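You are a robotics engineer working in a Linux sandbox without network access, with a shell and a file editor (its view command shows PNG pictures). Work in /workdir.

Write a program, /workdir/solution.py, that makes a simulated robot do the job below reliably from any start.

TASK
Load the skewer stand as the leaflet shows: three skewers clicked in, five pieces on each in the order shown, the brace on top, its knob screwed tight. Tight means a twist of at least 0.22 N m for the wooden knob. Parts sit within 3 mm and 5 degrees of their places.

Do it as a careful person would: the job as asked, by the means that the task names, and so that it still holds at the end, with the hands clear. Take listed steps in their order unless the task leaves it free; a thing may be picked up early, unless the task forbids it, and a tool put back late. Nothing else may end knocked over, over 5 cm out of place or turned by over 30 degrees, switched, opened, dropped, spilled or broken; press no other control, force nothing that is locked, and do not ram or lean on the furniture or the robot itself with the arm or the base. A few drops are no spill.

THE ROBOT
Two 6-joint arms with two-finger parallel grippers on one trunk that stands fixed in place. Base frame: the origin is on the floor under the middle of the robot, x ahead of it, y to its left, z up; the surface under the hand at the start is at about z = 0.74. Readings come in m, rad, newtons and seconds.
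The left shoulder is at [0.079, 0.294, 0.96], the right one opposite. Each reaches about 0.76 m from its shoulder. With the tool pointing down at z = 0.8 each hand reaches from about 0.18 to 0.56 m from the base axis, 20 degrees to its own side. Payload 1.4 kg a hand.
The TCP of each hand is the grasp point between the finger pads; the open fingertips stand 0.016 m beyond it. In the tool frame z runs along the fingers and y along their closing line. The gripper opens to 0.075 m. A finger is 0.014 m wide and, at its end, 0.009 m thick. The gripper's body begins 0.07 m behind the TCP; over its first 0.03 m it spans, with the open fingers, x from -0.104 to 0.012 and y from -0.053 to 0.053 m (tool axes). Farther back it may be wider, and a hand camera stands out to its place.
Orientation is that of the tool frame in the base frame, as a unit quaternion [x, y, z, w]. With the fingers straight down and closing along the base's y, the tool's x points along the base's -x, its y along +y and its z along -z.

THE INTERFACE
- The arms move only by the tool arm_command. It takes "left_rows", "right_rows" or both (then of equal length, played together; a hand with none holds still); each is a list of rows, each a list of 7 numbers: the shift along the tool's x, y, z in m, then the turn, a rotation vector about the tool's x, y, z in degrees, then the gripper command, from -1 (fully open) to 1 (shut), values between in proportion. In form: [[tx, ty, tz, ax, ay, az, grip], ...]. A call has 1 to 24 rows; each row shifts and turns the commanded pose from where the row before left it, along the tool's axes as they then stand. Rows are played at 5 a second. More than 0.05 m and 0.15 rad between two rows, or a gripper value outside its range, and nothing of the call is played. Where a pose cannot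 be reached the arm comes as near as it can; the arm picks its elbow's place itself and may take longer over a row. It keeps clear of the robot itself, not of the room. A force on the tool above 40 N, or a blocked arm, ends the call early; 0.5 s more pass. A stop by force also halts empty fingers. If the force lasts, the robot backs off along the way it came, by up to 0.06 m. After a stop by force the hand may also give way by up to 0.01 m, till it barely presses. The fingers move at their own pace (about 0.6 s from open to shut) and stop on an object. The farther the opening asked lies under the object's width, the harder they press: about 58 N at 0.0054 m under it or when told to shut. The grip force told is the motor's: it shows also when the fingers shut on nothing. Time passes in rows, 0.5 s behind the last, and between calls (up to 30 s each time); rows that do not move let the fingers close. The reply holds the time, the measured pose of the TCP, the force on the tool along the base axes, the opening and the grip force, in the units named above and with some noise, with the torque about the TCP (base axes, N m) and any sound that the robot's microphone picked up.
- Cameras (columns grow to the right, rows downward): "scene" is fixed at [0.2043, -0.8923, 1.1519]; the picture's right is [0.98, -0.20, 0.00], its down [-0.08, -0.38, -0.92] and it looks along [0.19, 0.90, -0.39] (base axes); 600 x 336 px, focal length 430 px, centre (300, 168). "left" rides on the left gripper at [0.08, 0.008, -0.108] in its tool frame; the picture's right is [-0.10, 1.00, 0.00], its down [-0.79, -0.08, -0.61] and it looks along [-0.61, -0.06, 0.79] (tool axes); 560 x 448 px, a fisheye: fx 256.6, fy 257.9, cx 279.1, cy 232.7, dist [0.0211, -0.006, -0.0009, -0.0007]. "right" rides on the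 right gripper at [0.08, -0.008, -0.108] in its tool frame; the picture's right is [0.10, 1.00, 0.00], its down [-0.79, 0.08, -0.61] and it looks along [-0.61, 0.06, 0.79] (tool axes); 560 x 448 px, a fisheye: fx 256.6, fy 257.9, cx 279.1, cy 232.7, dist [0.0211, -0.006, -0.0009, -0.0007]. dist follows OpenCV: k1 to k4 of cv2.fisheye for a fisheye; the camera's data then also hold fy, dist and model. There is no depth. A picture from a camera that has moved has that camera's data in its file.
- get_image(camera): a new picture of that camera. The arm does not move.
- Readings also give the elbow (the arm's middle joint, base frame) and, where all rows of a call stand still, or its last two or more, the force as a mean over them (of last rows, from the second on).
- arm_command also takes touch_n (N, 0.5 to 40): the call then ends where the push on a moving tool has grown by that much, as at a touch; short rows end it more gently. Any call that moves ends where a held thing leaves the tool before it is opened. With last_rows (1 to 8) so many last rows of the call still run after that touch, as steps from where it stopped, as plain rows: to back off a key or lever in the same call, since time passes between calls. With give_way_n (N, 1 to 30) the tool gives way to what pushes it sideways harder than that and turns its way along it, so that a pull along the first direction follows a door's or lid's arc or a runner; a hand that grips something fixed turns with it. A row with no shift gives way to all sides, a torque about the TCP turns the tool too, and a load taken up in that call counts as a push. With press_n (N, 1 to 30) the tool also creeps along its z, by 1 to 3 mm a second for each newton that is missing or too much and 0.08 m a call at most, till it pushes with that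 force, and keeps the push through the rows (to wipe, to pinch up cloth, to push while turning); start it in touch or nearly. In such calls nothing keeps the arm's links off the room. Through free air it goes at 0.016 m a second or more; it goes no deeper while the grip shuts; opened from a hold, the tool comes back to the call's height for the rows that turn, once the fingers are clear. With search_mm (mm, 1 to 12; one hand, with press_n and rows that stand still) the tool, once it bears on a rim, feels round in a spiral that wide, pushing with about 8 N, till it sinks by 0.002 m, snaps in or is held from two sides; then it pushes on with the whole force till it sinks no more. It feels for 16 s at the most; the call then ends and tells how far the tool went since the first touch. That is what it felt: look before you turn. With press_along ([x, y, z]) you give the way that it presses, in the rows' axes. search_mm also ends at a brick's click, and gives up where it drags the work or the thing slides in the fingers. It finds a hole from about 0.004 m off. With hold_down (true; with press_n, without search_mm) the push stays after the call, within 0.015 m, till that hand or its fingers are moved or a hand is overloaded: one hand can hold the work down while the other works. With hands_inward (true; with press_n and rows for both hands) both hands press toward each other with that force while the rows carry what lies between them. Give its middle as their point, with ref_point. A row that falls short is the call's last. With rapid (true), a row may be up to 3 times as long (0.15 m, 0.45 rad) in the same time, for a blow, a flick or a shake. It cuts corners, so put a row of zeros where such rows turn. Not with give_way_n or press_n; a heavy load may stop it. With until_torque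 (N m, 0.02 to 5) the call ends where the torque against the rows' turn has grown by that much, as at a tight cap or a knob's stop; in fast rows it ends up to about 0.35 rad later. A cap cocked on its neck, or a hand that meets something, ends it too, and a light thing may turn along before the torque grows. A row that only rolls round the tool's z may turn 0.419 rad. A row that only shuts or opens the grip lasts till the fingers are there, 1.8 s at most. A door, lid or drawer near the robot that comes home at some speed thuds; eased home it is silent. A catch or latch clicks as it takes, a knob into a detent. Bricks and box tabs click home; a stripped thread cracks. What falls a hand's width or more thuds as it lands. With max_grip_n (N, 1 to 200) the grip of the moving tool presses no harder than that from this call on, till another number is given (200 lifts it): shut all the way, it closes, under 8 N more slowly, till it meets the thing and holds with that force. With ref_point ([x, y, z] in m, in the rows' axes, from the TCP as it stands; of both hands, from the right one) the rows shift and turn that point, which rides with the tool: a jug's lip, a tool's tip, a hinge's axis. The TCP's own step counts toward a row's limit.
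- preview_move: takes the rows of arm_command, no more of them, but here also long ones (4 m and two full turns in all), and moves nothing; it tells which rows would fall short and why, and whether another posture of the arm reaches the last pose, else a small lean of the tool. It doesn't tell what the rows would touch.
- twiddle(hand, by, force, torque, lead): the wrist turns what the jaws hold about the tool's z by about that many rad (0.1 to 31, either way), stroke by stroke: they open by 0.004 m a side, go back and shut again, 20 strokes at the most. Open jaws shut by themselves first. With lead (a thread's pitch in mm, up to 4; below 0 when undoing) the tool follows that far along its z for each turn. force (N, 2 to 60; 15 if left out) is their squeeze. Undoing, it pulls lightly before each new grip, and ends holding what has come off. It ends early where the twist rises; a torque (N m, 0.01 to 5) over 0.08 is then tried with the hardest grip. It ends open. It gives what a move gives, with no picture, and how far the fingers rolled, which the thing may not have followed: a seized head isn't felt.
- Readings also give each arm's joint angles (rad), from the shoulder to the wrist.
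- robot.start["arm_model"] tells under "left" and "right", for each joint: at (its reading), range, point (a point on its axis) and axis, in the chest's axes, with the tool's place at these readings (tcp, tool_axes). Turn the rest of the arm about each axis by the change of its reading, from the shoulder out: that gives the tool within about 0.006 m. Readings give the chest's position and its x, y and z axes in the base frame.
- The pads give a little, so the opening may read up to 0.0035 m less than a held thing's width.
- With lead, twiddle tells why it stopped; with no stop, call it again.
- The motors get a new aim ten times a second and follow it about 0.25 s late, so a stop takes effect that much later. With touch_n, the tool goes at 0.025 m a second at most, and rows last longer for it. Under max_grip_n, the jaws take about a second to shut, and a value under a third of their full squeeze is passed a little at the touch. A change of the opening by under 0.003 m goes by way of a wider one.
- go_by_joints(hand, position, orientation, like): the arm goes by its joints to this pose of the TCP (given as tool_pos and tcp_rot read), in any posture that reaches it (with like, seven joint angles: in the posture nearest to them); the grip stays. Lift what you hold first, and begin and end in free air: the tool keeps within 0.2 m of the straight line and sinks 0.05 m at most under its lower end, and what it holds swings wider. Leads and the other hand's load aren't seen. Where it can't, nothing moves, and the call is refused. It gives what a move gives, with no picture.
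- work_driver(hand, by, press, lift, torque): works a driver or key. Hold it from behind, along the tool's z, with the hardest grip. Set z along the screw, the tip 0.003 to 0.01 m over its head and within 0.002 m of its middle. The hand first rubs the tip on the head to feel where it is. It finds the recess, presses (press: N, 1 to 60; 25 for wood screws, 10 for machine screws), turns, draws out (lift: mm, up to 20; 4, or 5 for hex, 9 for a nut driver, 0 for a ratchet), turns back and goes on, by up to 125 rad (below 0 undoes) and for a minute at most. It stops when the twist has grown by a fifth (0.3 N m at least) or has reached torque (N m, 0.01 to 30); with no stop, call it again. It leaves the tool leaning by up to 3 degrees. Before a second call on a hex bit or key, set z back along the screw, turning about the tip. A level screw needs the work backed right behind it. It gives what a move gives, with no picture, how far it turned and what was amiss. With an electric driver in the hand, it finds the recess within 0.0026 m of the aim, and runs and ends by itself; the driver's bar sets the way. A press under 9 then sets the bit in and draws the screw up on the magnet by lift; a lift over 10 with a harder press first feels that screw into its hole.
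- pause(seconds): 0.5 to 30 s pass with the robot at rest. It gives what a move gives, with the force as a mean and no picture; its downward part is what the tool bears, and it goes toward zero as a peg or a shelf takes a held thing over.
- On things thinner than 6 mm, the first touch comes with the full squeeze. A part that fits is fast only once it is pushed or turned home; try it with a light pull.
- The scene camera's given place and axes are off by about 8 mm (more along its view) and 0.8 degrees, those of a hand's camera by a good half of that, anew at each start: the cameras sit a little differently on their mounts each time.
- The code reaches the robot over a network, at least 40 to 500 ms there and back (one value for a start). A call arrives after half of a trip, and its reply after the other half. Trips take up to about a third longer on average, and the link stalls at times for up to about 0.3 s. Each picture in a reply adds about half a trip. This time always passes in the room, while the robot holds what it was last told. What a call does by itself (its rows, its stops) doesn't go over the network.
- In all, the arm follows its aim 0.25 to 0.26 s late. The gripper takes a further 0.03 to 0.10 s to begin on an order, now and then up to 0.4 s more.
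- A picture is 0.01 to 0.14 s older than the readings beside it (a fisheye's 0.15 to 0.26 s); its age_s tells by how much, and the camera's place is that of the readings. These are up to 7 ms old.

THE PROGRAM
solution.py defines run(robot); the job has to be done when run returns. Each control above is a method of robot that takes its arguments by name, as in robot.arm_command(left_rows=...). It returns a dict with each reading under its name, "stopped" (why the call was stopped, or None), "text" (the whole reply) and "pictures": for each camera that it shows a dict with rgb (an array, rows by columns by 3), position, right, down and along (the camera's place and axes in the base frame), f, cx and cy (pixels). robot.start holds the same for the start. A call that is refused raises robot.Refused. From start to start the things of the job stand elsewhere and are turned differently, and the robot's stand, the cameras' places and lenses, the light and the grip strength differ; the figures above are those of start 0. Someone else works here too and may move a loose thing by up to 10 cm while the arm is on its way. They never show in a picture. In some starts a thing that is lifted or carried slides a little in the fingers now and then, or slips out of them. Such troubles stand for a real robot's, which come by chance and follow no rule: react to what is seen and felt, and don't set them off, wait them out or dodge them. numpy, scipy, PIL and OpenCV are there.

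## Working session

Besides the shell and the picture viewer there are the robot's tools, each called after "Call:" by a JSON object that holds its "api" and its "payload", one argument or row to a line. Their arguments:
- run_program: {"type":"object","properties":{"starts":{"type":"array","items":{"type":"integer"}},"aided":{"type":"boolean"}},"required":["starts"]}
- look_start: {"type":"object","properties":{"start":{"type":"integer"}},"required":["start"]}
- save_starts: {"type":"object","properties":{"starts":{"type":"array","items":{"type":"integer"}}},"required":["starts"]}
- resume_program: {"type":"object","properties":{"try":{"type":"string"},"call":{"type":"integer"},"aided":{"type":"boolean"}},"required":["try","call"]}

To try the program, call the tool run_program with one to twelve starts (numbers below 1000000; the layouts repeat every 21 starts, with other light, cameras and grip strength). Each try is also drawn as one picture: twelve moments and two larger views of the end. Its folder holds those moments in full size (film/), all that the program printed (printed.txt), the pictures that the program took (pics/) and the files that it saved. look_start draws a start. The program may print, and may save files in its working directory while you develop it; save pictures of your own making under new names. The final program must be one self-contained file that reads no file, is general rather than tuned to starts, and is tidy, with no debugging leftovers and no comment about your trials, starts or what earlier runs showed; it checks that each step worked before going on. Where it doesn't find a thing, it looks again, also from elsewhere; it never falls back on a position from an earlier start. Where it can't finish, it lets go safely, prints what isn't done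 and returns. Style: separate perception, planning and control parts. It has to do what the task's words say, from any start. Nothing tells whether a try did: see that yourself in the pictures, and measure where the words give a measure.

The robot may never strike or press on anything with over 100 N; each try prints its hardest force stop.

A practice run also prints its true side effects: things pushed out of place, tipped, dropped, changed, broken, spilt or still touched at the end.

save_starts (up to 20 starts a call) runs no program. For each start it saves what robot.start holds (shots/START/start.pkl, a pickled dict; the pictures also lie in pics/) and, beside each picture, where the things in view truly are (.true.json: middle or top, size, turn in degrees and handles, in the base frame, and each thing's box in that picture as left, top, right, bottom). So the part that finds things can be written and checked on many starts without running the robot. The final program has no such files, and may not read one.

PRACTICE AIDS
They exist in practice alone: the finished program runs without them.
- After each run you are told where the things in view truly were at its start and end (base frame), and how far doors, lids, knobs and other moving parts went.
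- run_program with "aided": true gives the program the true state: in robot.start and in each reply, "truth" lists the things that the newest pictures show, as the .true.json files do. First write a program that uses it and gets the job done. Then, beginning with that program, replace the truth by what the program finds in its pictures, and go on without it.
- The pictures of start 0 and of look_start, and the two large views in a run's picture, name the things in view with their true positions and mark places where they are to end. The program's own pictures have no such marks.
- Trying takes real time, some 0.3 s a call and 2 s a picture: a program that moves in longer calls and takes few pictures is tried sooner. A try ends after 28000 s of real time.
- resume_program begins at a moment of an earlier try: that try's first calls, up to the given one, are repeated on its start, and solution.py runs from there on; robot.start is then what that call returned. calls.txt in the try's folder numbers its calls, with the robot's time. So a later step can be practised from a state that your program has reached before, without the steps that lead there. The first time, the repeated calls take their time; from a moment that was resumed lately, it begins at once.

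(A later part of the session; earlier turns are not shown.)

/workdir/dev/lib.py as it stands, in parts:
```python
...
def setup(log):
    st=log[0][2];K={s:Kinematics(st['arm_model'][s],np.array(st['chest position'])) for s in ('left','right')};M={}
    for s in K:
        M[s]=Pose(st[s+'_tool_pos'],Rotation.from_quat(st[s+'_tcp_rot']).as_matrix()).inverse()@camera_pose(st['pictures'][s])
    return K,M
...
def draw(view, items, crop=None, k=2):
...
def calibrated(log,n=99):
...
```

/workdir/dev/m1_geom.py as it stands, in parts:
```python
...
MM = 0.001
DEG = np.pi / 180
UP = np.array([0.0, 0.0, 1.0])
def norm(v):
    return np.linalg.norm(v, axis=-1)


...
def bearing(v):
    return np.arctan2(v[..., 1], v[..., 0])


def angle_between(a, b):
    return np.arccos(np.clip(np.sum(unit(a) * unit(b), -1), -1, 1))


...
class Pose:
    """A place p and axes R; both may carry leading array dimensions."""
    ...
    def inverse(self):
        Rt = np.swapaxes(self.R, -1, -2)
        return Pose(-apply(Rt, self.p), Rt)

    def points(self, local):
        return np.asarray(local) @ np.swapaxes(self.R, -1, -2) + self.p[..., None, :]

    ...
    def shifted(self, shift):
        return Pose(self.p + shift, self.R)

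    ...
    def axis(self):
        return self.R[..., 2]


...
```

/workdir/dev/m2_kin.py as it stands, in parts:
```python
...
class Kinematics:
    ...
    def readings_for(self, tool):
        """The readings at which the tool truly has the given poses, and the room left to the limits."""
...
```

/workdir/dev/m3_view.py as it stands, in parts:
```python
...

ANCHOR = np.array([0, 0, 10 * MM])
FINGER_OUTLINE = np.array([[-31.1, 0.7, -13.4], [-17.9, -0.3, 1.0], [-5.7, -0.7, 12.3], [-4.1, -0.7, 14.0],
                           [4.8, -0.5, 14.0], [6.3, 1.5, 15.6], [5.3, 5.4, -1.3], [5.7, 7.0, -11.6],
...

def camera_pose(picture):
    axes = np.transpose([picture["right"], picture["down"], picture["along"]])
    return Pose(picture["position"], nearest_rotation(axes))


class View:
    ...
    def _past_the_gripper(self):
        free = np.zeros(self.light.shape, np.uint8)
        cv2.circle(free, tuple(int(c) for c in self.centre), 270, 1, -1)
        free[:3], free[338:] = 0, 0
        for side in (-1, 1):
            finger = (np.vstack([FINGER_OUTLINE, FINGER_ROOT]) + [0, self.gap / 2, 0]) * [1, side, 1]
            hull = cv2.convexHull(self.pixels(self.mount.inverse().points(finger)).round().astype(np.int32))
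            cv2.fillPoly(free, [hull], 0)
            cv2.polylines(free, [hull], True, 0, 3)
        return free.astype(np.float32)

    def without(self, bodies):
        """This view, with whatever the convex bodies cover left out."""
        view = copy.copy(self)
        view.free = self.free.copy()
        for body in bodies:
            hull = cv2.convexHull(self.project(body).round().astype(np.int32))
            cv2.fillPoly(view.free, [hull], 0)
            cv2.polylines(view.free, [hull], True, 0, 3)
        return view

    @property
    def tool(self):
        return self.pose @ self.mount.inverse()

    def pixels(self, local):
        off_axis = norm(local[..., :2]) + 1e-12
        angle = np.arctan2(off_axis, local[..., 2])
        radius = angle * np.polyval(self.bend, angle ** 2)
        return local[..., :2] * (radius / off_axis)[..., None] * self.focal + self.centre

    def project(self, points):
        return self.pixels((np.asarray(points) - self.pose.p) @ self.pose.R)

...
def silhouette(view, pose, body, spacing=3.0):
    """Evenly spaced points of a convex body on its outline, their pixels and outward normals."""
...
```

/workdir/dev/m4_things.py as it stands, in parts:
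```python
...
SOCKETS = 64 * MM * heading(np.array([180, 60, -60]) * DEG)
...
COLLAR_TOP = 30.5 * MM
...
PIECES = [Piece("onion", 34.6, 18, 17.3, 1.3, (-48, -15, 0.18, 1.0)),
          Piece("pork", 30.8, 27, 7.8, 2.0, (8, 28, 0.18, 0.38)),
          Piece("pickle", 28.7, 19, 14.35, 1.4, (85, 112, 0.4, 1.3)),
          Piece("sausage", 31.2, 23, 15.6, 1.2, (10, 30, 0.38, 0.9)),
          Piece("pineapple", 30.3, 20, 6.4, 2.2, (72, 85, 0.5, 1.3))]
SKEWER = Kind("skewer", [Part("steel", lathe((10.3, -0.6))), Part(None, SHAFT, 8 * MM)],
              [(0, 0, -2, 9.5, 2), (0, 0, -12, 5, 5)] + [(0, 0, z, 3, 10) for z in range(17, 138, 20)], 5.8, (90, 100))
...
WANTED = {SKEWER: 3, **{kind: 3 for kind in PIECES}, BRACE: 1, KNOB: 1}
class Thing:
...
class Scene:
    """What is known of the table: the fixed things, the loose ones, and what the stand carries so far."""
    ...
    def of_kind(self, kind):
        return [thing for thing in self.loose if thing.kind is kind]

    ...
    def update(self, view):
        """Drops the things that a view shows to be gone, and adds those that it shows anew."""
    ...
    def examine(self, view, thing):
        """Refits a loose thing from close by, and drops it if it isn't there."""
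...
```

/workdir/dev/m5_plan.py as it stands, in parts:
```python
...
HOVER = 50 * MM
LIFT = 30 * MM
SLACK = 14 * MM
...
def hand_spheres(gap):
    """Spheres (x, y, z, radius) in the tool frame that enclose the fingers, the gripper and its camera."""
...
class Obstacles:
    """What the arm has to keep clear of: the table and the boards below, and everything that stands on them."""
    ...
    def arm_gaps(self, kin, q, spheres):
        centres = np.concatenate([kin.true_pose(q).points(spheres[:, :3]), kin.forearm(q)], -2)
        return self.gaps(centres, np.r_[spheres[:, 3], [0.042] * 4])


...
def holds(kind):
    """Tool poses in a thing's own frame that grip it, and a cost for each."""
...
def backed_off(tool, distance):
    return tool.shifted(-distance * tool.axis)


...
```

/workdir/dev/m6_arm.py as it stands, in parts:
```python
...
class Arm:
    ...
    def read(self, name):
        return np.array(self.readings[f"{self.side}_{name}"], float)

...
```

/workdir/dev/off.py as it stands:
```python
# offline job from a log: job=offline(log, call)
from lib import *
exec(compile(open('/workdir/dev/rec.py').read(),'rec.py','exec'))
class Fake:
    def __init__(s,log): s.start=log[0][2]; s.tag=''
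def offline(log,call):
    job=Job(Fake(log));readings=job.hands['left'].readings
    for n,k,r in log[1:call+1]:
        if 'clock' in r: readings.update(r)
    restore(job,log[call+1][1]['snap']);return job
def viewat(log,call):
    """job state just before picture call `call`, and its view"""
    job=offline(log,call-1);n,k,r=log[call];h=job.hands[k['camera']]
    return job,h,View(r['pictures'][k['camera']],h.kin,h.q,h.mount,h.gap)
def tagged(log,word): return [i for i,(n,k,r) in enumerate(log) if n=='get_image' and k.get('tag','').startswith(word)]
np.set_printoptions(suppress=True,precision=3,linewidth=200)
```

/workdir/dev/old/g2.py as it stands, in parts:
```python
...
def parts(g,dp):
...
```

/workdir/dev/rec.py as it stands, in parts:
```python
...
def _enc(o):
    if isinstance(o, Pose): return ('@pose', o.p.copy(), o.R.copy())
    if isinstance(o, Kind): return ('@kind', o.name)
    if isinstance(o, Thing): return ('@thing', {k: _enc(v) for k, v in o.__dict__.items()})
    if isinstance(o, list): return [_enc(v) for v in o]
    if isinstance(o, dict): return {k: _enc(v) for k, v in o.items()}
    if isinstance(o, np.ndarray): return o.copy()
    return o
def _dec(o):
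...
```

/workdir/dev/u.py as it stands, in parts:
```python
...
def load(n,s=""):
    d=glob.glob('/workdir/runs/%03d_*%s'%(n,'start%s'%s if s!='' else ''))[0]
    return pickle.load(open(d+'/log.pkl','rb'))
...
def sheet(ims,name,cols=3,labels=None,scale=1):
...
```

```bash
cd /workdir/dev; cat > t25.py <<'EOF'
from off import *
rows=[]
for s in (7,0):
    log=load(18,s)
    for i,(n,k,r) in enumerate(log):
        if 'follow' in k:
            side,q0,lead0,doubt,goals,q1,lead1=k['follow']
            if len(goals)==1 and abs(goals[0][:3]-q0[:3]).max()<1e-9:
                rows.append((s,i,side,(goals[0]-q0)*1e3,(q1-q0)*1e3,lead0*1e3,lead1*1e3))
np.set_printoptions(precision=1,suppress=True,linewidth=220)
print(len(rows))
for r in rows[22:75]: print(r[1],r[2][0],'want',r[3][3:],'got',r[4],'lead',r[5][3:],'->',r[6][3:])
EOF
python t25.py
```

```text
222
64 r want [28.1 -2.1  1.1] got [ 0.  2. -2.  4. -4.  0.] lead [15.1 12.1 -6.6] -> [15.1 -4.4  6.5]
65 r want [25.4  1.3 -0.7] got [-2.  0.  0.  0.  2.  0.] lead [15.1 -4.4  6.5] -> [15.1  5.6  0. ]
66 r want [25.4 -3.3  1.8] got [ 0.  0.  0.  1. -2.  0.] lead [15.1  5.6  0. ] -> [15.1 -7.6  7.2]
67 r want [24.4 -1.6  0.9] got [ 0.  0. -2.  4. -3.  0.] lead [15.1 -7.6  7.2] -> [15.1 -6.2  0. ]
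68 r want [22.7  0.9 -0.5] got [0. 0. 0. 3. 2. 0.] lead [15.1 -6.2  0. ] -> [15.1 -2.   0. ]
84 r want [-8.9  3.9 -1.2] got [-2.  2. -4. -2.  0.  0.] lead [-3.9  7.7 -0.1] -> [-13.2  11.6  -6.6]
85 r want [-3.4  1.1 -0.3] got [ 0.  0.  2. -8.  7.  2.] lead [-13.2  11.6  -6.6] -> [-8.7  5.6 -2. ]
86 r want [ 2.4 -4.9  1.6] got [-2. -2.  0.  0. -5.  5.] lead [-8.7  5.6 -2. ] -> [ 8.7 -6.2  2. ]
88 r want [-3.  -1.8  0.6] got [ 0. -1.  0. -4.  0.  2.] lead [-6.7  0.   0. ] -> [-5.7 -8.1 -2. ]
90 r want [-1.7  3.9 -1.3] got [ 0.  1. -2.  2.  3.  0.] lead [-5.7 -8.1 -2. ] -> [-10.    7.2  -6.7]
91 r want [-1.9  1.2 -0.4] got [-1.  0.  2. -4.  2.  1.] lead [-10.    7.2  -6.7] -> [-7.9  6.4 -1. ]
108 r want [-3.5  6.  -2.7] got [ -4.   0.   0. -12.   2.  -2.] lead [-11.8   6.1   3.6] -> [-3.3 10.3 -6.1]
109 r want [ 8.5 -1.   0.4] got [0. 0. 2. 0. 0. 0.] lead [-3.3 10.3 -6.1] -> [14.8  0.   0. ]
110 r want [ 6.  -1.   0.4] got [0. 0. 0. 5. 0. 0.] lead [14.8  0.   0. ] -> [15.1  0.   0. ]
112 r want [ 0.3  3.2 -1.5] got [ 0.  0.  0. -2.  2.  0.] lead [15.1  0.   0. ] -> [ 2.   7.5 -6.9]
113 r want [ 2.3  1.4 -0.7] got [0. 0. 0. 0. 3. 0.] lead [ 2.   7.5 -6.9] -> [8.6 5.9 0. ]
114 r want [ 2.3 -1.2  0.5] got [ 0.  0.  0.  5. -5.  0.] lead [8.6 5.9 0. ] -> [ 5.9 -2.5  0. ]
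115 r want [-2.7  3.2 -1.5] got [ 2.  0.  0. -1.  9.  0.] lead [ 5.9 -2.5  0. ] -> [-8.   0.5 -6.9]
116 r want [-1.7 -2.3  1.1] got [-2.  0.  0.  0. -6.  7.] lead [-8.   0.5 -6.9] -> [-9.6 -2.6 -0.5]
117 r want [-1.7  2.6 -1.2] got [-1.  0.  0. -4.  2. -1.] lead [-9.6 -2.6 -0.5] -> [-7.3  6.9 -5.6]
136 l want [-3.7 -8.7  5.8] got [  0.   2.   3. -11.  -7.   9.] lead [ 0.  0. -3.] -> [ 1.  -8.   2.2]
137 l want [ 4.5 -0.7  0.5] got [ 0.  0.  5.  4.  2. -2.] lead [ 1.  -8.   2.2] -> [ 6.8 -2.   2. ]
139 l want [-3.8 -2.4  1.6] got [ 0.  2.  0. -7. -4.  3.] lead [ 4.  0. -2.] -> [-3.1 -4.7  4. ]
141 l want [ 1.6 11.3 -7.7] got [ 0.  0.  0.  5. 12. -1.] lead [-3.1 -4.7  4. ] -> [  2.9   5.6 -12.1]
172 r want [-5.3 -3.2  1. ] got [-2.  0. -2. -6. -7.  0.] lead [-10.    6.6  -3.4] -> [-9.2 -2.5  0. ]
174 r want [-2.7 -7.9  2.5] got [ -2.   0.   0.  -1. -11.   0.] lead [-9.2 -2.5  0. ] -> [-10.9  -3.2   7.9]
191 l want [ 0.8 -8.5  6.8] got [ 2.  0.  7. -8. -3.  7.] lead [-7.1 -0.3 -3.6] -> [  8.  -11.8   5.2]
193 l want [-3.8  3.3 -2.6] got [ 0.  0.  0. -9.  9. -4.] lead [  8.  -11.8   5.2] -> [-1.1  0.6 -4. ]
194 l want [ 5.1 -4.9  4.1] got [ 1.  0.  2.  0. -2.  4.] lead [-1.1  0.6 -4. ] -> [11.4 -9.2  5.5]
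210 l want [-1.4 -6.9  3.9] got [ 0.  4.  0. -9. -4.  5.] lead [-4.1 -7.5 -6.4] -> [  1.3 -10.4   4.3]
211 l want [ 7.2 -2.3  1.3] got [ 0. -2.  2.  2. -1.  0.] lead [  1.3 -10.4   4.3] -> [ 11.5 -11.7   6.7]
212 l want [ 3.6 -1.4  0.8] got [0. 0. 0. 0. 0. 0.] lead [ 11.5 -11.7   6.7] -> [ 15.1 -13.1   0. ]
213 l want [ 3.6 -1.4  0.8] got [ 0.  2. -2. 12. -2.  0.] lead [ 15.1 -13.1   0. ] -> [  6.7 -12.6   0. ]
214 l want [-6.4  0.3 -0.2] got [ 2.  0.  0. -8.  0.  0.] lead [  6.7 -12.6   0. ] -> [-4.7  0.   0. ]
215 l want [ 1.7  5.1 -2.9] got [ 2.  0. -2.  5. 10. -2.] lead [-4.7  0.   0. ] -> [ 3.   1.4 -6.3]
217 l want [-4.2  1.9 -1.1] got [ 0.  0.  2. -7.  4.  0.] lead [ 3.   1.4 -6.3] -> [-3.5  4.2 -7.4]
234 r want [-14.9  -7.7   8.6] got [  2.   2.   0. -24.  -7.  12.] lead [-7.  -5.5 12.1] -> [ 2.1 -7.   8.6]
235 r want [ 8.1  3.7 -4.3] got [ 0.  0.  0.  0.  2. -7.] lead [ 2.1 -7.   8.6] -> [14.4  8.  -2.7]
236 r want [ 8.3  0.6 -0.7] got [ 0.  0.  0.  0. -2.  2.] lead [14.4  8.  -2.7] -> [15.1  2.  -2. ]
237 r want [ 8.3  2.6 -3. ] got [ 1. -2.  0. 12.  7. -3.] lead [15.1  2.  -2. ] -> [11.4  1.9 -5.4]
242 r want [-2.8 -3.8  4. ] got [ 0.  0.  0. -4. -5.  3.] lead [-10.2  -6.9   9.7] -> [-9.  -5.6 10.7]
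244 r want [-4.6  2.7 -3. ] got [  0.   0.   0. -12.   1.  -8.] lead [-9.  -5.6 10.7] -> [-1.5  8.  -0.4]
245 r want [ 7.2  0.2 -0.2] got [0. 0. 0. 2. 0. 1.] lead [-1.5  8.  -0.4] -> [11.5  0.  -1. ]
246 r want [ 5.2  0.4 -0.5] got [0. 0. 0. 0. 0. 0.] lead [11.5  0.  -1. ] -> [15.1  0.   0. ]
247 r want [ 5.2  0.4 -0.5] got [0. 0. 0. 7. 0. 0.] lead [15.1  0.   0. ] -> [13.3  0.   0. ]
265 l want [-3.9  1.2 -1.1] got [ 3.  0.  0. -8.  5.  0.] lead [-13.   -9.9   6.4] -> [-8.8  2.5 -6.5]
266 l want [ 4.   4.1 -3.7] got [ 0.  0.  0.  8.  6. -6.] lead [-8.8  2.5 -6.5] -> [ 2.3  4.4 -4.1]
267 l want [-3.8 -2.   1.8] got [ 0.  0. -5.  0.  0.  4.] lead [ 2.3  4.4 -4.1] -> [-10.1  -8.3   3.2]
269 l want [-3.   4.2 -3.7] got [-1.  0. -4. -1.  3. -2.] lead [-10.1  -8.3   3.2] -> [-12.1   7.5  -7.1]
286 l want [ 2.6  3.1 -2.9] got [ 2.  2. -2.  9.  7. -2.] lead [-6.6  8.4 -9.2] -> [ -0.1   4.6 -10. ]
287 l want [-4.1  1.8 -1.6] got [-2.  0.  0. -4.  0. -3.] lead [ -0.1   4.6 -10. ] -> [-6.4  8.1 -8.6]
305 l want [ 0.6 -5.6  3.4] got [-2.  0.  0.  0. -3.  1.] lead [-11.6   6.6   0. ] -> [ 0.  -8.9  7.8]
306 l want [ 0.3 -7.7  4.8] got [ 0.  0.  0. -2. -4.  9.] lead [ 0.  -8.9  7.8] -> [  2.  -12.5   3.6]
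```

```bash
cd /workdir/runs; grep -n -E "gone|new |Setback|^\[|Giving" 018_start7/printed.txt | sed -n 17,200p | cut -c1-150; echo; grep -n -E "gone|new |Setback|^\[|Giving" 018_start0/printed.txt | sed -n 1,75p| cut -c1-150
```

```text
18:[24 28s] skewer right [ 544.37 -323.04  774.5 ] to [470.33 -63.94 770.5 ] cost 0.15 tilt 18 hold 18
70:[73 108s] skewer right [ 544.67 -378.56  774.5 ] to [ 471.44 -174.79  770.5 ] cost 0.21 tilt 18 hold 18
93:[96 141s] skewer right [ 544.63 -433.3   774.5 ] to [ 374.89 -120.33  770.5 ] cost 0.25 tilt 25 hold 25
118:[122 177s] onion left [550.5  291.11 749.15] to [ 374.89 -120.33  840.5 ] cost 1.54 tilt 32 hold 32
139:[146 220s] onion right [263.95  59.32 748.91] to [ 471.44 -174.79  840.5 ] cost 1.60 tilt 10 hold 10
144:Setback with the onion: it can't be put there as it is held
146:[160 249s] onion right [309.69  69.55 760.05] to [ 471.44 -174.79  855.5 ] cost 1.37 tilt 18 hold 18
165:[179 278s] onion left [581.74 169.   759.55] to [470.33 -63.94 840.5 ] cost 1.64 tilt 38 hold 38
185:[199 313s] pork left [520.34 227.78 763.37] to [ 374.89 -120.33  836.  ] cost 1.10 tilt 32 hold 32
208:[222 350s] pork right [490.4  103.55 762.83] to [ 471.44 -174.79  836.  ] cost 1.19 tilt 38 hold 38
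244:[252 396s] pork left [589.66  74.07 763.27] to [470.33 -63.94 836.  ] cost 1.21 tilt 38 hold 38
265:[275 433s] pickle left [532.43  32.13 754.17] to [470.33 -63.94 840.  ] cost 0.90 tilt 23 hold 38
284:[293 464s] pickle left [359.39 277.33 749.41] to [ 374.89 -120.33  840.  ] cost 0.92 tilt 32 hold 32
303:[311 494s] pickle right [261.62 289.74 748.26] to [ 471.44 -174.79  840.  ] cost 1.16 tilt 44 hold 44
324:[333 534s] sausage right [ 580.22 -156.97  752.19] to [ 471.44 -174.79  850.  ] cost 0.42 tilt 25 hold 25
342:[351 568s] sausage right [318.2  187.24 761.76] to [ 374.89 -120.33  850.  ] cost 0.45 tilt 25 hold 25
360:[369 601s] sausage left [673.09 132.04 751.48] to [470.33 -63.94 850.  ] cost 1.36 tilt 44 hold 44
361:    gone pineapple [468.09 305.95 749.69]
386:[393 640s] pineapple left [653.36 203.08 750.79] to [ 374.89 -120.33  871.5 ] cost 0.72 tilt 38 hold 38
406:[412 670s] pineapple left [594.16   4.8  750.34] to [470.33 -63.94 871.5 ] cost 0.81 tilt 38 hold 38
447:    new pineapple [467.23 289.54 754.22] tilt 20 score 0.74
448:[460 738s] pineapple left [467.23 289.54 754.22] to [ 471.44 -174.79  878.5 ] cost 1.62 tilt 32 hold 50
451:Setback with the pineapple: it lies otherwise than it seemed
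452:[463 745s] pineapple left [466.43 308.22 752.35] to [ 471.44 -174.79  878.5 ] cost 1.56 tilt 50 hold 50
479:[486 777s] brace right [ 439.08 -506.75  743.83] to [ 438.89 -119.69  895.5 ] cost 0.14 tilt 12 hold 18
578:Setback with the brace: it doesn't go on
581:[568 886s] brace right [ 274.58 -557.96  742.26] to [ 438.89 -119.69  895.5 ] cost 0.13 tilt 18 hold 18
620:[606 935s] knob right [ 460.75 -271.13  766.79] to [ 438.89 -119.69  944.  ] cost 0.31 tilt 25 hold 25
646:[633] tighten right angle 2.62 tilt 15 [ 438.6  -118.76  944.68]

1:    new pork [424.49 214.94 764.14] tilt 0 score 1.00
2:    new pickle [413.96  33.92 749.17] tilt 0 score 0.93
3:    new onion [516.44 -69.15 748.75] tilt 0 score 1.12
4:    new pickle [492.71 174.83 760.48] tilt 0 score 1.04
5:    new sausage [429.45  87.53 761.15] tilt 0 score 1.02
6:    new onion [545.63 170.17 754.92] tilt 20 score 0.95
7:    new pineapple [460.18 282.32 751.47] tilt 0 score 1.08
8:    new pork [378.27 281.92 754.2 ] tilt 0 score 0.99
9:    new pork [496.62  91.42 763.5 ] tilt 0 score 1.05
10:    new pickle [324.54 237.33 760.11] tilt 0 score 0.97
11:    new sausage [436.38 154.08 761.84] tilt 0 score 0.96
12:    new pineapple [513.68 269.41 757.45] tilt 29 score 1.05
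13:    new sausage [524.08  36.04 756.36] tilt 20 score 0.93
14:    new pineapple [203.91 290.42 749.69] tilt 0 score 1.06
15:    new onion [264.08 314.18 748.58] tilt 0 score 1.04
16:    new knob [ 497.68 -215.29  767.27] tilt 0 score 0.95
18:[24 34s] skewer right [ 436.57 -441.11  774.5 ] to [391.17 -59.44 770.5 ] cost 0.04 tilt 10 hold 10
38:[44 91s] skewer right [ 439.4  -385.96  774.5 ] to [ 391.78 -170.29  770.5 ] cost 0.04 tilt 10 hold 10
60:[67 135s] skewer right [ 443.17 -330.5   774.5 ] to [ 295.48 -115.39  770.5 ] cost 0.05 tilt 10 hold 10
119:[120 216s] onion right [516.44 -69.15 748.75] to [ 391.78 -170.29  855.5 ] cost 1.45 tilt 18 hold 18
136:[137 250s] onion left [545.63 170.17 754.92] to [391.17 -59.44 840.5 ] cost 1.46 tilt 14 hold 32
221:[199 344s] onion left [264.08 314.18 748.58] to [ 295.48 -115.39  840.5 ] cost 1.51 tilt 25 hold 25
238:[215 375s] pork left [424.49 214.94 764.14] to [391.17 -59.44 836.  ] cost 1.05 tilt 32 hold 32
257:[234 416s] pork left [378.27 281.92 754.2 ] to [ 295.48 -115.39  836.  ] cost 1.16 tilt 25 hold 25
276:[252 454s] pork right [496.62  91.42 763.5 ] to [ 391.78 -170.29  836.  ] cost 1.31 tilt 38 hold 38
296:[274 501s] pickle left [492.71 174.83 760.48] to [391.17 -59.44 840.  ] cost 0.61 tilt 25 hold 25
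317:[296 542s] pickle left [324.54 237.33 760.11] to [ 295.48 -115.39  840.  ] cost 0.63 tilt 25 hold 25
335:[313 575s] pickle right [413.96  33.92 749.17] to [ 391.78 -170.29  855.  ] cost 0.93 tilt 18 hold 18
357:[338 626s] sausage right [524.08  36.04 756.36] to [391.17 -59.44 850.  ] cost 0.31 tilt 37 hold 18
360:Setback with the sausage: it isn't where it was
361:[340 637s] sausage right [429.45  87.53 761.15] to [ 391.78 -170.29  850.  ] cost 0.40 tilt 25 hold 25
384:[363 680s] sausage left [436.38 154.08 761.84] to [ 295.48 -115.39  850.  ] cost 0.42 tilt 25 hold 25
403:    new sausage [524.42  40.14 755.16] tilt 90 score 0.83
404:Setback with the sausage: no way to take it
405:Setback with the sausage: no way to take it
406:Setback with the sausage: no way to take it
407:Setback with the sausage: no way to take it
408:Setback with the sausage: no way to take it
409:Setback with the sausage: no way to take it
410:Setback with the sausage: no way to take it
411:Setback with the sausage: no way to take it
412:Setback with the sausage: no way to take it
413:Setback with the sausage: no way to take it
414:Setback with the sausage: no way to take it
415:Setback with the sausage: no way to take it
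416:Giving up: no way to take it
```

```bash
cd /workdir/dev; sed -n 357,360p ../runs/018_start0/printed.txt; cat > t26.py <<'EOF'
from off import *
ims=[]
log=load(18,7);c=[c for c in tagged(log,'hover') if c>369][0]
job,h,v=viewat(log,c);S=job.scene
it=[]
for t in S.loose:
    if t.kind.skin: it.append((silhouette(v,t.pose,t.kind.parts[0].body)[1],(0,255,255)))
ims.append(draw(v,it,None,1))
print([ (t['name'],t['centre']) for t in log[c][2]['truth'] if 'pine' in t['name']])
log=load(18,0);c=[c for c in tagged(log,'hover') if c>338][0]
job,h,v=viewat(log,c);S=job.scene
it=[]
for t in S.loose:
    if t.kind.skin: it.append((silhouette(v,t.pose,t.kind.parts[0].body)[1],(0,255,255)))
ims.append(draw(v,it,None,1))
print([ (t['name'],t['centre'],t['tilt']) for t in log[c][2]['truth'] if 'saus' in t['name']])
for c in tagged(log,'search')[:2]:
    job,h,v=viewat(log,c);ims.append(draw(v,[],None,1))
sheet(ims,'a',2,scale=1.5)
EOF
python t26.py
```

```text
[338 626s] sausage right [524.08  36.04 756.36] to [391.17 -59.44 850.  ] cost 0.31 tilt 37 hold 18
    afresh [ 3.12  7.84 -4.86] tilt 0 agree 0.00 against 0.00
    examine [0. 0. 0.] tilt 20 agree 0.00
Setback with the sausage: it isn't where it was
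[('pineapple chunk', [0.451, 0.304, 0.75]), ('pineapple chunk', [0.577, 0.003, 0.75])]
[('smoked sausage chunk', [0.532, 0.03, 0.756], 21), ('smoked sausage chunk', [0.436, 0.083, 0.761], 0), ('smoked sausage chunk', [0.444, 0.149, 0.761], 0)]
```

View /workdir/v/a.png

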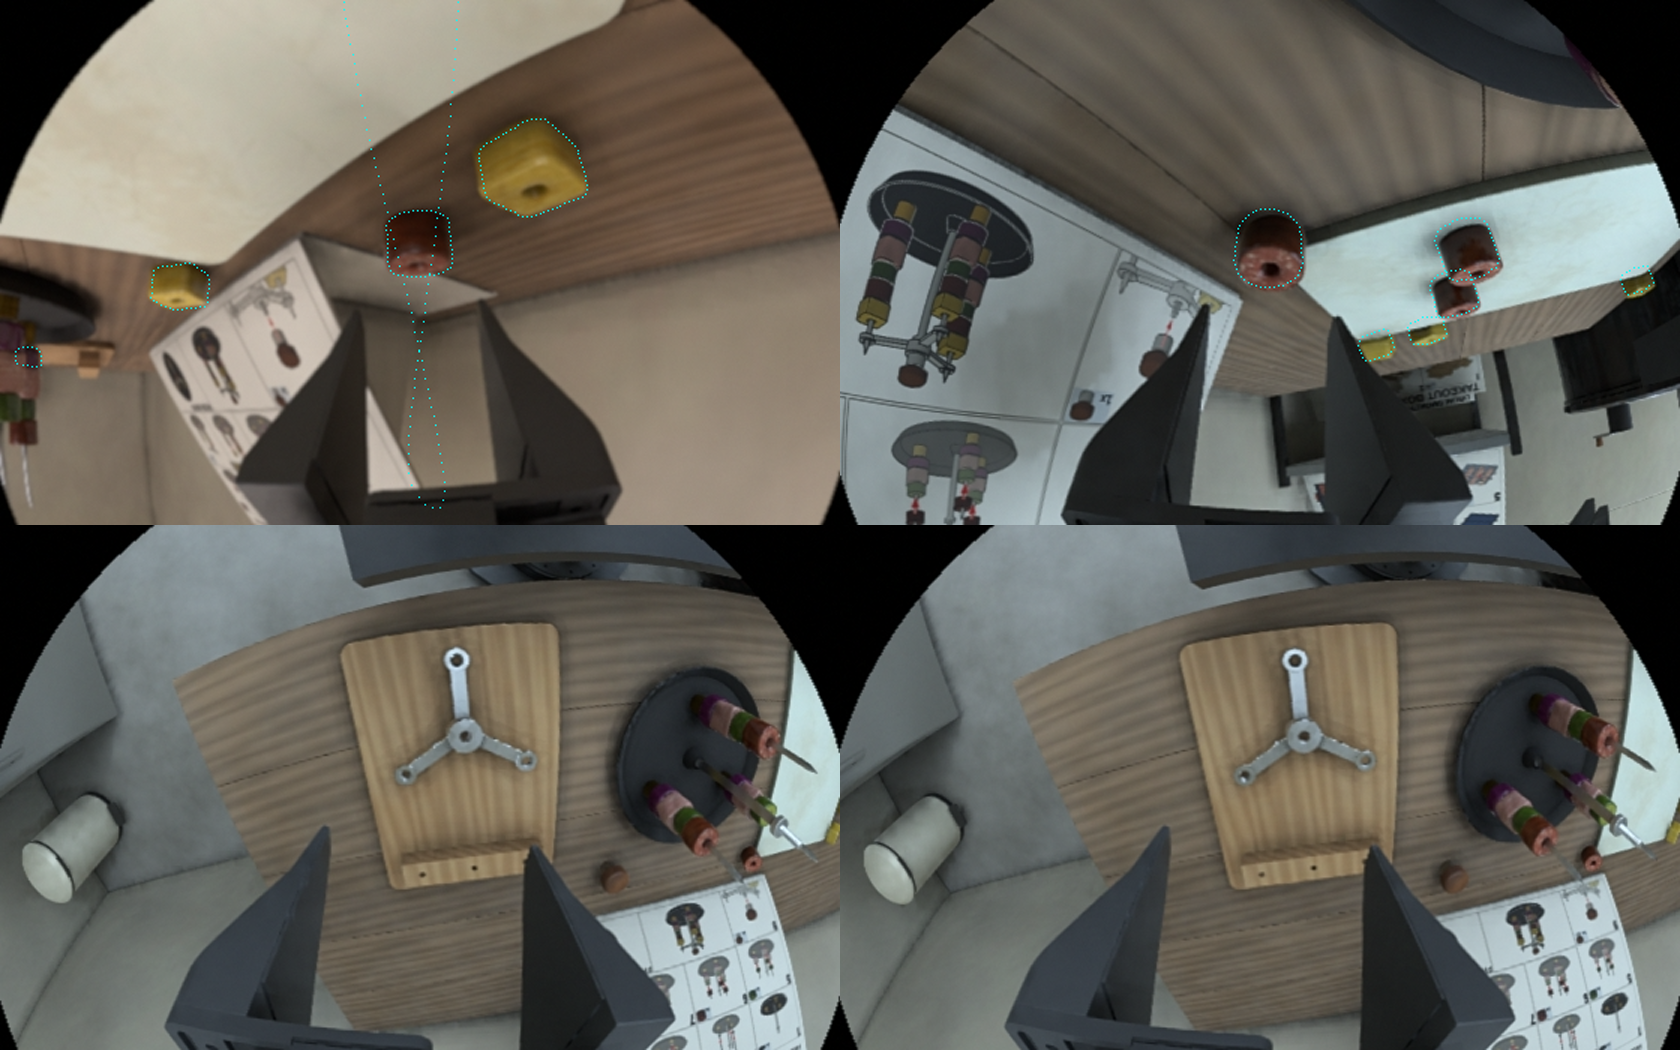

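```bash
cd /workdir/dev; cp -r /workdir/dev /workdir/dev_bak_018 2>/dev/null; python - <<'EOF'
import re
s=open('m3_view.py').read()
s=s.replace("""        for body in bodies:
            hull = cv2.convexHull(self.project(body).round().astype(np.int32))
            cv2.fillPoly(view.free, [hull], 0)
            cv2.polylines(view.free, [hull], True, 0, 3)
        return view
""","""        for body in bodies:
            rim = silhouette(self, Pose(np.zeros(3)), body)[1]
            if norm(rim - self.centre).min() < IMAGE_RADIUS:
                blank(view.free, rim)
        return view
""")
s=s.replace("""            hull = cv2.convexHull(self.pixels(self.mount.inverse().points(finger)).round().astype(np.int32))
            cv2.fillPoly(free, [hull], 0)
            cv2.polylines(free, [hull], True, 0, 3)
""","""            blank(free, cv2.convexHull(self.pixels(self.mount.inverse().points(finger)).astype(np.float32)))
""")
s=s.replace("self.centre), 270, 1, -1)","self.centre), IMAGE_RADIUS, 1, -1)")
s=s.replace("""def camera_pose(picture):""","""def blank(mask, rim):
    rim = rim.round().astype(np.int32)
    cv2.fillPoly(mask, [rim], 0)
    cv2.polylines(mask, [rim], True, 0, 3)


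def camera_pose(picture):""")
s=s.replace("ANCHOR = np.array([0, 0, 10 * MM])\n","IMAGE_RADIUS = 270\nANCHOR = np.array([0, 0, 10 * MM])\n")
s=s.replace("radius = angle * np.polyval(self.bend, angle ** 2)\n        return local","radius = angle * np.polyval(self.bend, np.minimum(angle, 1.3) ** 2)\n        return local")
open('m3_view.py','w').write(s)
EOF
cat > t27.py <<'EOF'
from off import *
import sys
log=load(18,0);c=[c for c in tagged(log,'hover') if c>338][0]
job,h,v=viewat(log,c);S=job.scene
S.update(v);t=min(S.of_kind(PIECES[3]),key=lambda t:norm(t.pose.p-h.tool.p));S.examine(v,t)
log=load(18,7);c=[c for c in tagged(log,'hover') if c>369][0]
job,h,v=viewat(log,c);S=job.scene;S.update(v)
# cache offline scenes
import pickle
for r,s in ((7,2),(8,11),(8,14),(7,0),(7,7)):
    log=load(r,s);K,M,res,V=calibrated(log,12);S=Scene(V[:12],*res)
    pickle.dump((_enc(S.__dict__),{k:K[k].error for k in K}),open('/tmp/scene_%d.pkl'%s,'wb'))
    print(s,{k.name:len(S.of_kind(k)) for k in WANTED})
EOF
python t27.py | grep -v "    new"
```

```text
    afresh [0.185 4.445 0.462] tilt 21 agree 0.77 against 0.77
    examine [0.328 4.533 0.346] tilt 21 agree 0.77Traceback (most recent call last):
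  File "/workdir/dev/t27.py", line 12, in <module>
    pickle.dump((_enc(S.__dict__),{k:K[k].error for k in K}),open('/tmp/scene_%d.pkl'%s,'wb'))
                 ^^^^
NameError: name '_enc' is not defined
```

```bash
cd /workdir/dev; cat >> off.py <<'EOF'
enc,dec=_enc,_dec
def cached(s):
    import pickle
    d,e=pickle.load(open('/workdir/dev/cache/scene_%d.pkl'%s,'rb'));S=Scene.__new__(Scene);S.__dict__=_dec(d)
    K,M=setup(load(7,0))
    for k in K: K[k].error=e[k]
    return K,S
EOF
mkdir -p cache; sed -i "s/_enc(S/enc(S/; s#/tmp/scene_#cache/scene_#" t27.py; time python t27.py | grep -v "    new"
```

```text
    afresh [0.185 4.445 0.462] tilt 21 agree 0.77 against 0.77
    examine [0.328 4.533 0.346] tilt 21 agree 0.77
2 {'skewer': 3, 'onion': 3, 'pork': 3, 'pickle': 3, 'sausage': 3, 'pineapple': 3, 'brace': 1, 'knob': 1}
11 {'skewer': 3, 'onion': 3, 'pork': 3, 'pickle': 3, 'sausage': 3, 'pineapple': 3, 'brace': 1, 'knob': 1}
14 {'skewer': 3, 'onion': 3, 'pork': 3, 'pickle': 3, 'sausage': 3, 'pineapple': 3, 'brace': 1, 'knob': 1}
0 {'skewer': 3, 'onion': 3, 'pork': 3, 'pickle': 3, 'sausage': 3, 'pineapple': 3, 'brace': 1, 'knob': 1}
7 {'skewer': 3, 'onion': 3, 'pork': 3, 'pickle': 3, 'sausage': 3, 'pineapple': 3, 'brace': 1, 'knob': 1}
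real	2m5.615s
user	2m13.394s
sys	0m2.126s
```

```bash
cd /workdir/dev; cat > t28.py <<'EOF'
from off import *
K,S=cached(2)
print('stand',S.stand.p,'leaflet',S.leaflet.p,bearing(S.leaflet.R[:,0])/DEG,{k:(b.p,bearing(b.R[:,0])/DEG) for k,b in S.boards.items()})
for t in S.loose: print(t.kind.name,t.pose.p,'%.0f'%(angle_between(t.pose.axis,UP)/DEG))
for t in S.of_kind(SKEWER): S.loose.remove(t)
S.fitted=[Thing(SKEWER,Pose(s+COLLAR_TOP*UP)) for s in SOCKETS]
t=min(S.of_kind(PIECES[1]),key=lambda t:norm(t.pose.p[:2]-[0.634,-0.044]));kind=t.kind
hold,awk=holds(kind)
for side,kin in K.items():
    grasps=(t.pose@kind.twins)[None]@hold[:,None];O=Obstacles(S,[t])
    stops=backed_off(grasps[...,None],np.array([0,0.4,1,0])[:,None]*HOVER).shifted(np.outer([0,0,0,LIFT],UP))
    q,room=kin.readings_for(stops);fl,rs=O.arm_gaps(kin,q,hand_spheres(kind.width+SLACK))
    for i,j in np.argwhere((room.min(-1)>0)&(grasps.axis[...,2]<-0.2)):
        print(side,'tilt %.0f az %.0f'%(angle_between(grasps.axis[i,j],-UP)/DEG,bearing(grasps.axis[i,j])/DEG),'room',room[i,j].min().round(2),'floor',fl[i,j]/MM,'rest',rs[i,j]/MM)
EOF
python t28.py | cut -c1-170 | head -70; python - <<'EOF'
import cv2
a=cv2.imread('/workdir/shots/2/pics/000_scene.png');cv2.imwrite('/workdir/v/a.png',cv2.resize(a,None,fx=2,fy=2,interpolation=cv2.INTER_CUBIC))
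EOF
```

```text
stand [ 0.471 -0.081  0.74 ] leaflet [ 0.684 -0.1    0.74 ] -2.0 {'white': (array([0.491, 0.189, 0.74 ]), np.float64(-1.1702983329975813)), 'wood': (array([ 0.475, -0.341
skewer [ 0.578 -0.289  0.774] 0
skewer [ 0.577 -0.343  0.774] 0
skewer [ 0.576 -0.398  0.774] 0
brace [ 0.43  -0.34   0.766] 1
pickle [0.456 0.224 0.76 ] 0
pineapple [0.332 0.021 0.751] 0
onion [0.366 0.19  0.76 ] 0
onion [0.549 0.156 0.76 ] 0
sausage [0.57  0.062 0.752] 0
sausage [0.527 0.21  0.762] 0
pork [0.509 0.308 0.759] 24
pickle [0.634 0.071 0.755] 29
pork [ 0.635 -0.043  0.753] 0
onion [0.685 0.194 0.748] 0
sausage [0.667 0.333 0.751] 0
pineapple [0.31  0.259 0.751] 0
pork [0.315 0.313 0.755] 0
pineapple [0.42  0.316 0.754] 11
pickle [0.527 0.353 0.749] 0
knob [ 0.457 -0.47   0.767] 0
left tilt 64 az -72 room 0.09 floor [-34.204 -29.028 -15.877  -7.796] rest [  1.22    6.898 -15.688   1.882]
left tilt 64 az -72 room 0.08 floor [-31.794 -33.028 -19.877 -11.796] rest [  0.828   7.615 -15.688   1.498]
left tilt 64 az -72 room 0.08 floor [-36.294 -34.472 -24.377 -16.296] rest [  0.828   8.956 -15.688   1.49 ]
right tilt 32 az 18 room 0.05 floor [13.501 30.462 55.904 43.501] rest [ -0.643  -9.267 -16.175  -0.643]
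right tilt 38 az 18 room 0.25 floor [13.617 29.377 53.017 43.617] rest [ -5.437 -13.906 -13.141  -5.437]
right tilt 44 az 18 room 0.44 floor [13.663 28.05  49.63  43.663] rest [ -8.619 -15.899  -7.708  -8.619]
right tilt 50 az 18 room 0.61 floor [ 5.01  17.866 37.149 35.01 ] rest [-10.36  -16.145 -11.568 -10.36 ]
right tilt 57 az 18 room 0.78 floor [-13.854  -2.961  13.378  16.146] rest [-21.345 -18.22  -37.861 -10.83 ]
right tilt 64 az 18 room 0.78 floor [-32.797 -24.03  -10.879  -2.797] rest [-21.148 -39.979 -33.476 -17.086]
right tilt 32 az 18 room 0.06 floor [ 9.501 26.462 51.904 39.501] rest [ -0.643  -9.267 -16.175  -0.643]
right tilt 38 az 18 room 0.25 floor [ 9.617 25.377 49.017 39.617] rest [ -5.437 -13.906 -13.141  -5.437]
right tilt 44 az 18 room 0.44 floor [ 9.663 24.05  45.63  39.663] rest [ -8.619 -15.899  -7.708  -8.619]
right tilt 50 az 18 room 0.61 floor [ 1.01  13.866 33.149 31.01 ] rest [-10.36  -16.145 -14.521 -10.36 ]
right tilt 57 az 18 room 0.78 floor [-17.854  -6.961   9.378  12.146] rest [-23.891 -20.23  -41.892 -10.83 ]
right tilt 64 az 18 room 0.76 floor [-36.797 -28.03  -14.879  -6.797] rest [-19.642 -39.463 -34.744 -17.587]
right tilt 32 az 18 room 0.06 floor [ 5.001 21.962 47.404 35.001] rest [ -0.643  -9.267 -16.175  -0.643]
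right tilt 38 az 18 room 0.25 floor [ 5.117 20.877 44.517 35.117] rest [ -5.437 -13.906 -13.141  -5.437]
right tilt 44 az 18 room 0.44 floor [ 5.163 19.55  41.13  35.163] rest [ -8.619 -15.899  -7.708  -8.619]
right tilt 50 az 18 room 0.61 floor [-3.49   9.366 28.649 26.51 ] rest [-14.279 -16.145 -17.474 -10.36 ]
right tilt 57 az 18 room 0.78 floor [-22.354 -11.461   4.878   7.646] rest [-26.012 -22.123 -43.272 -10.83 ]
right tilt 64 az 18 room 0.75 floor [-41.297 -32.53  -19.379 -11.297] rest [-17.266 -35.609 -37.015 -19.888]
```

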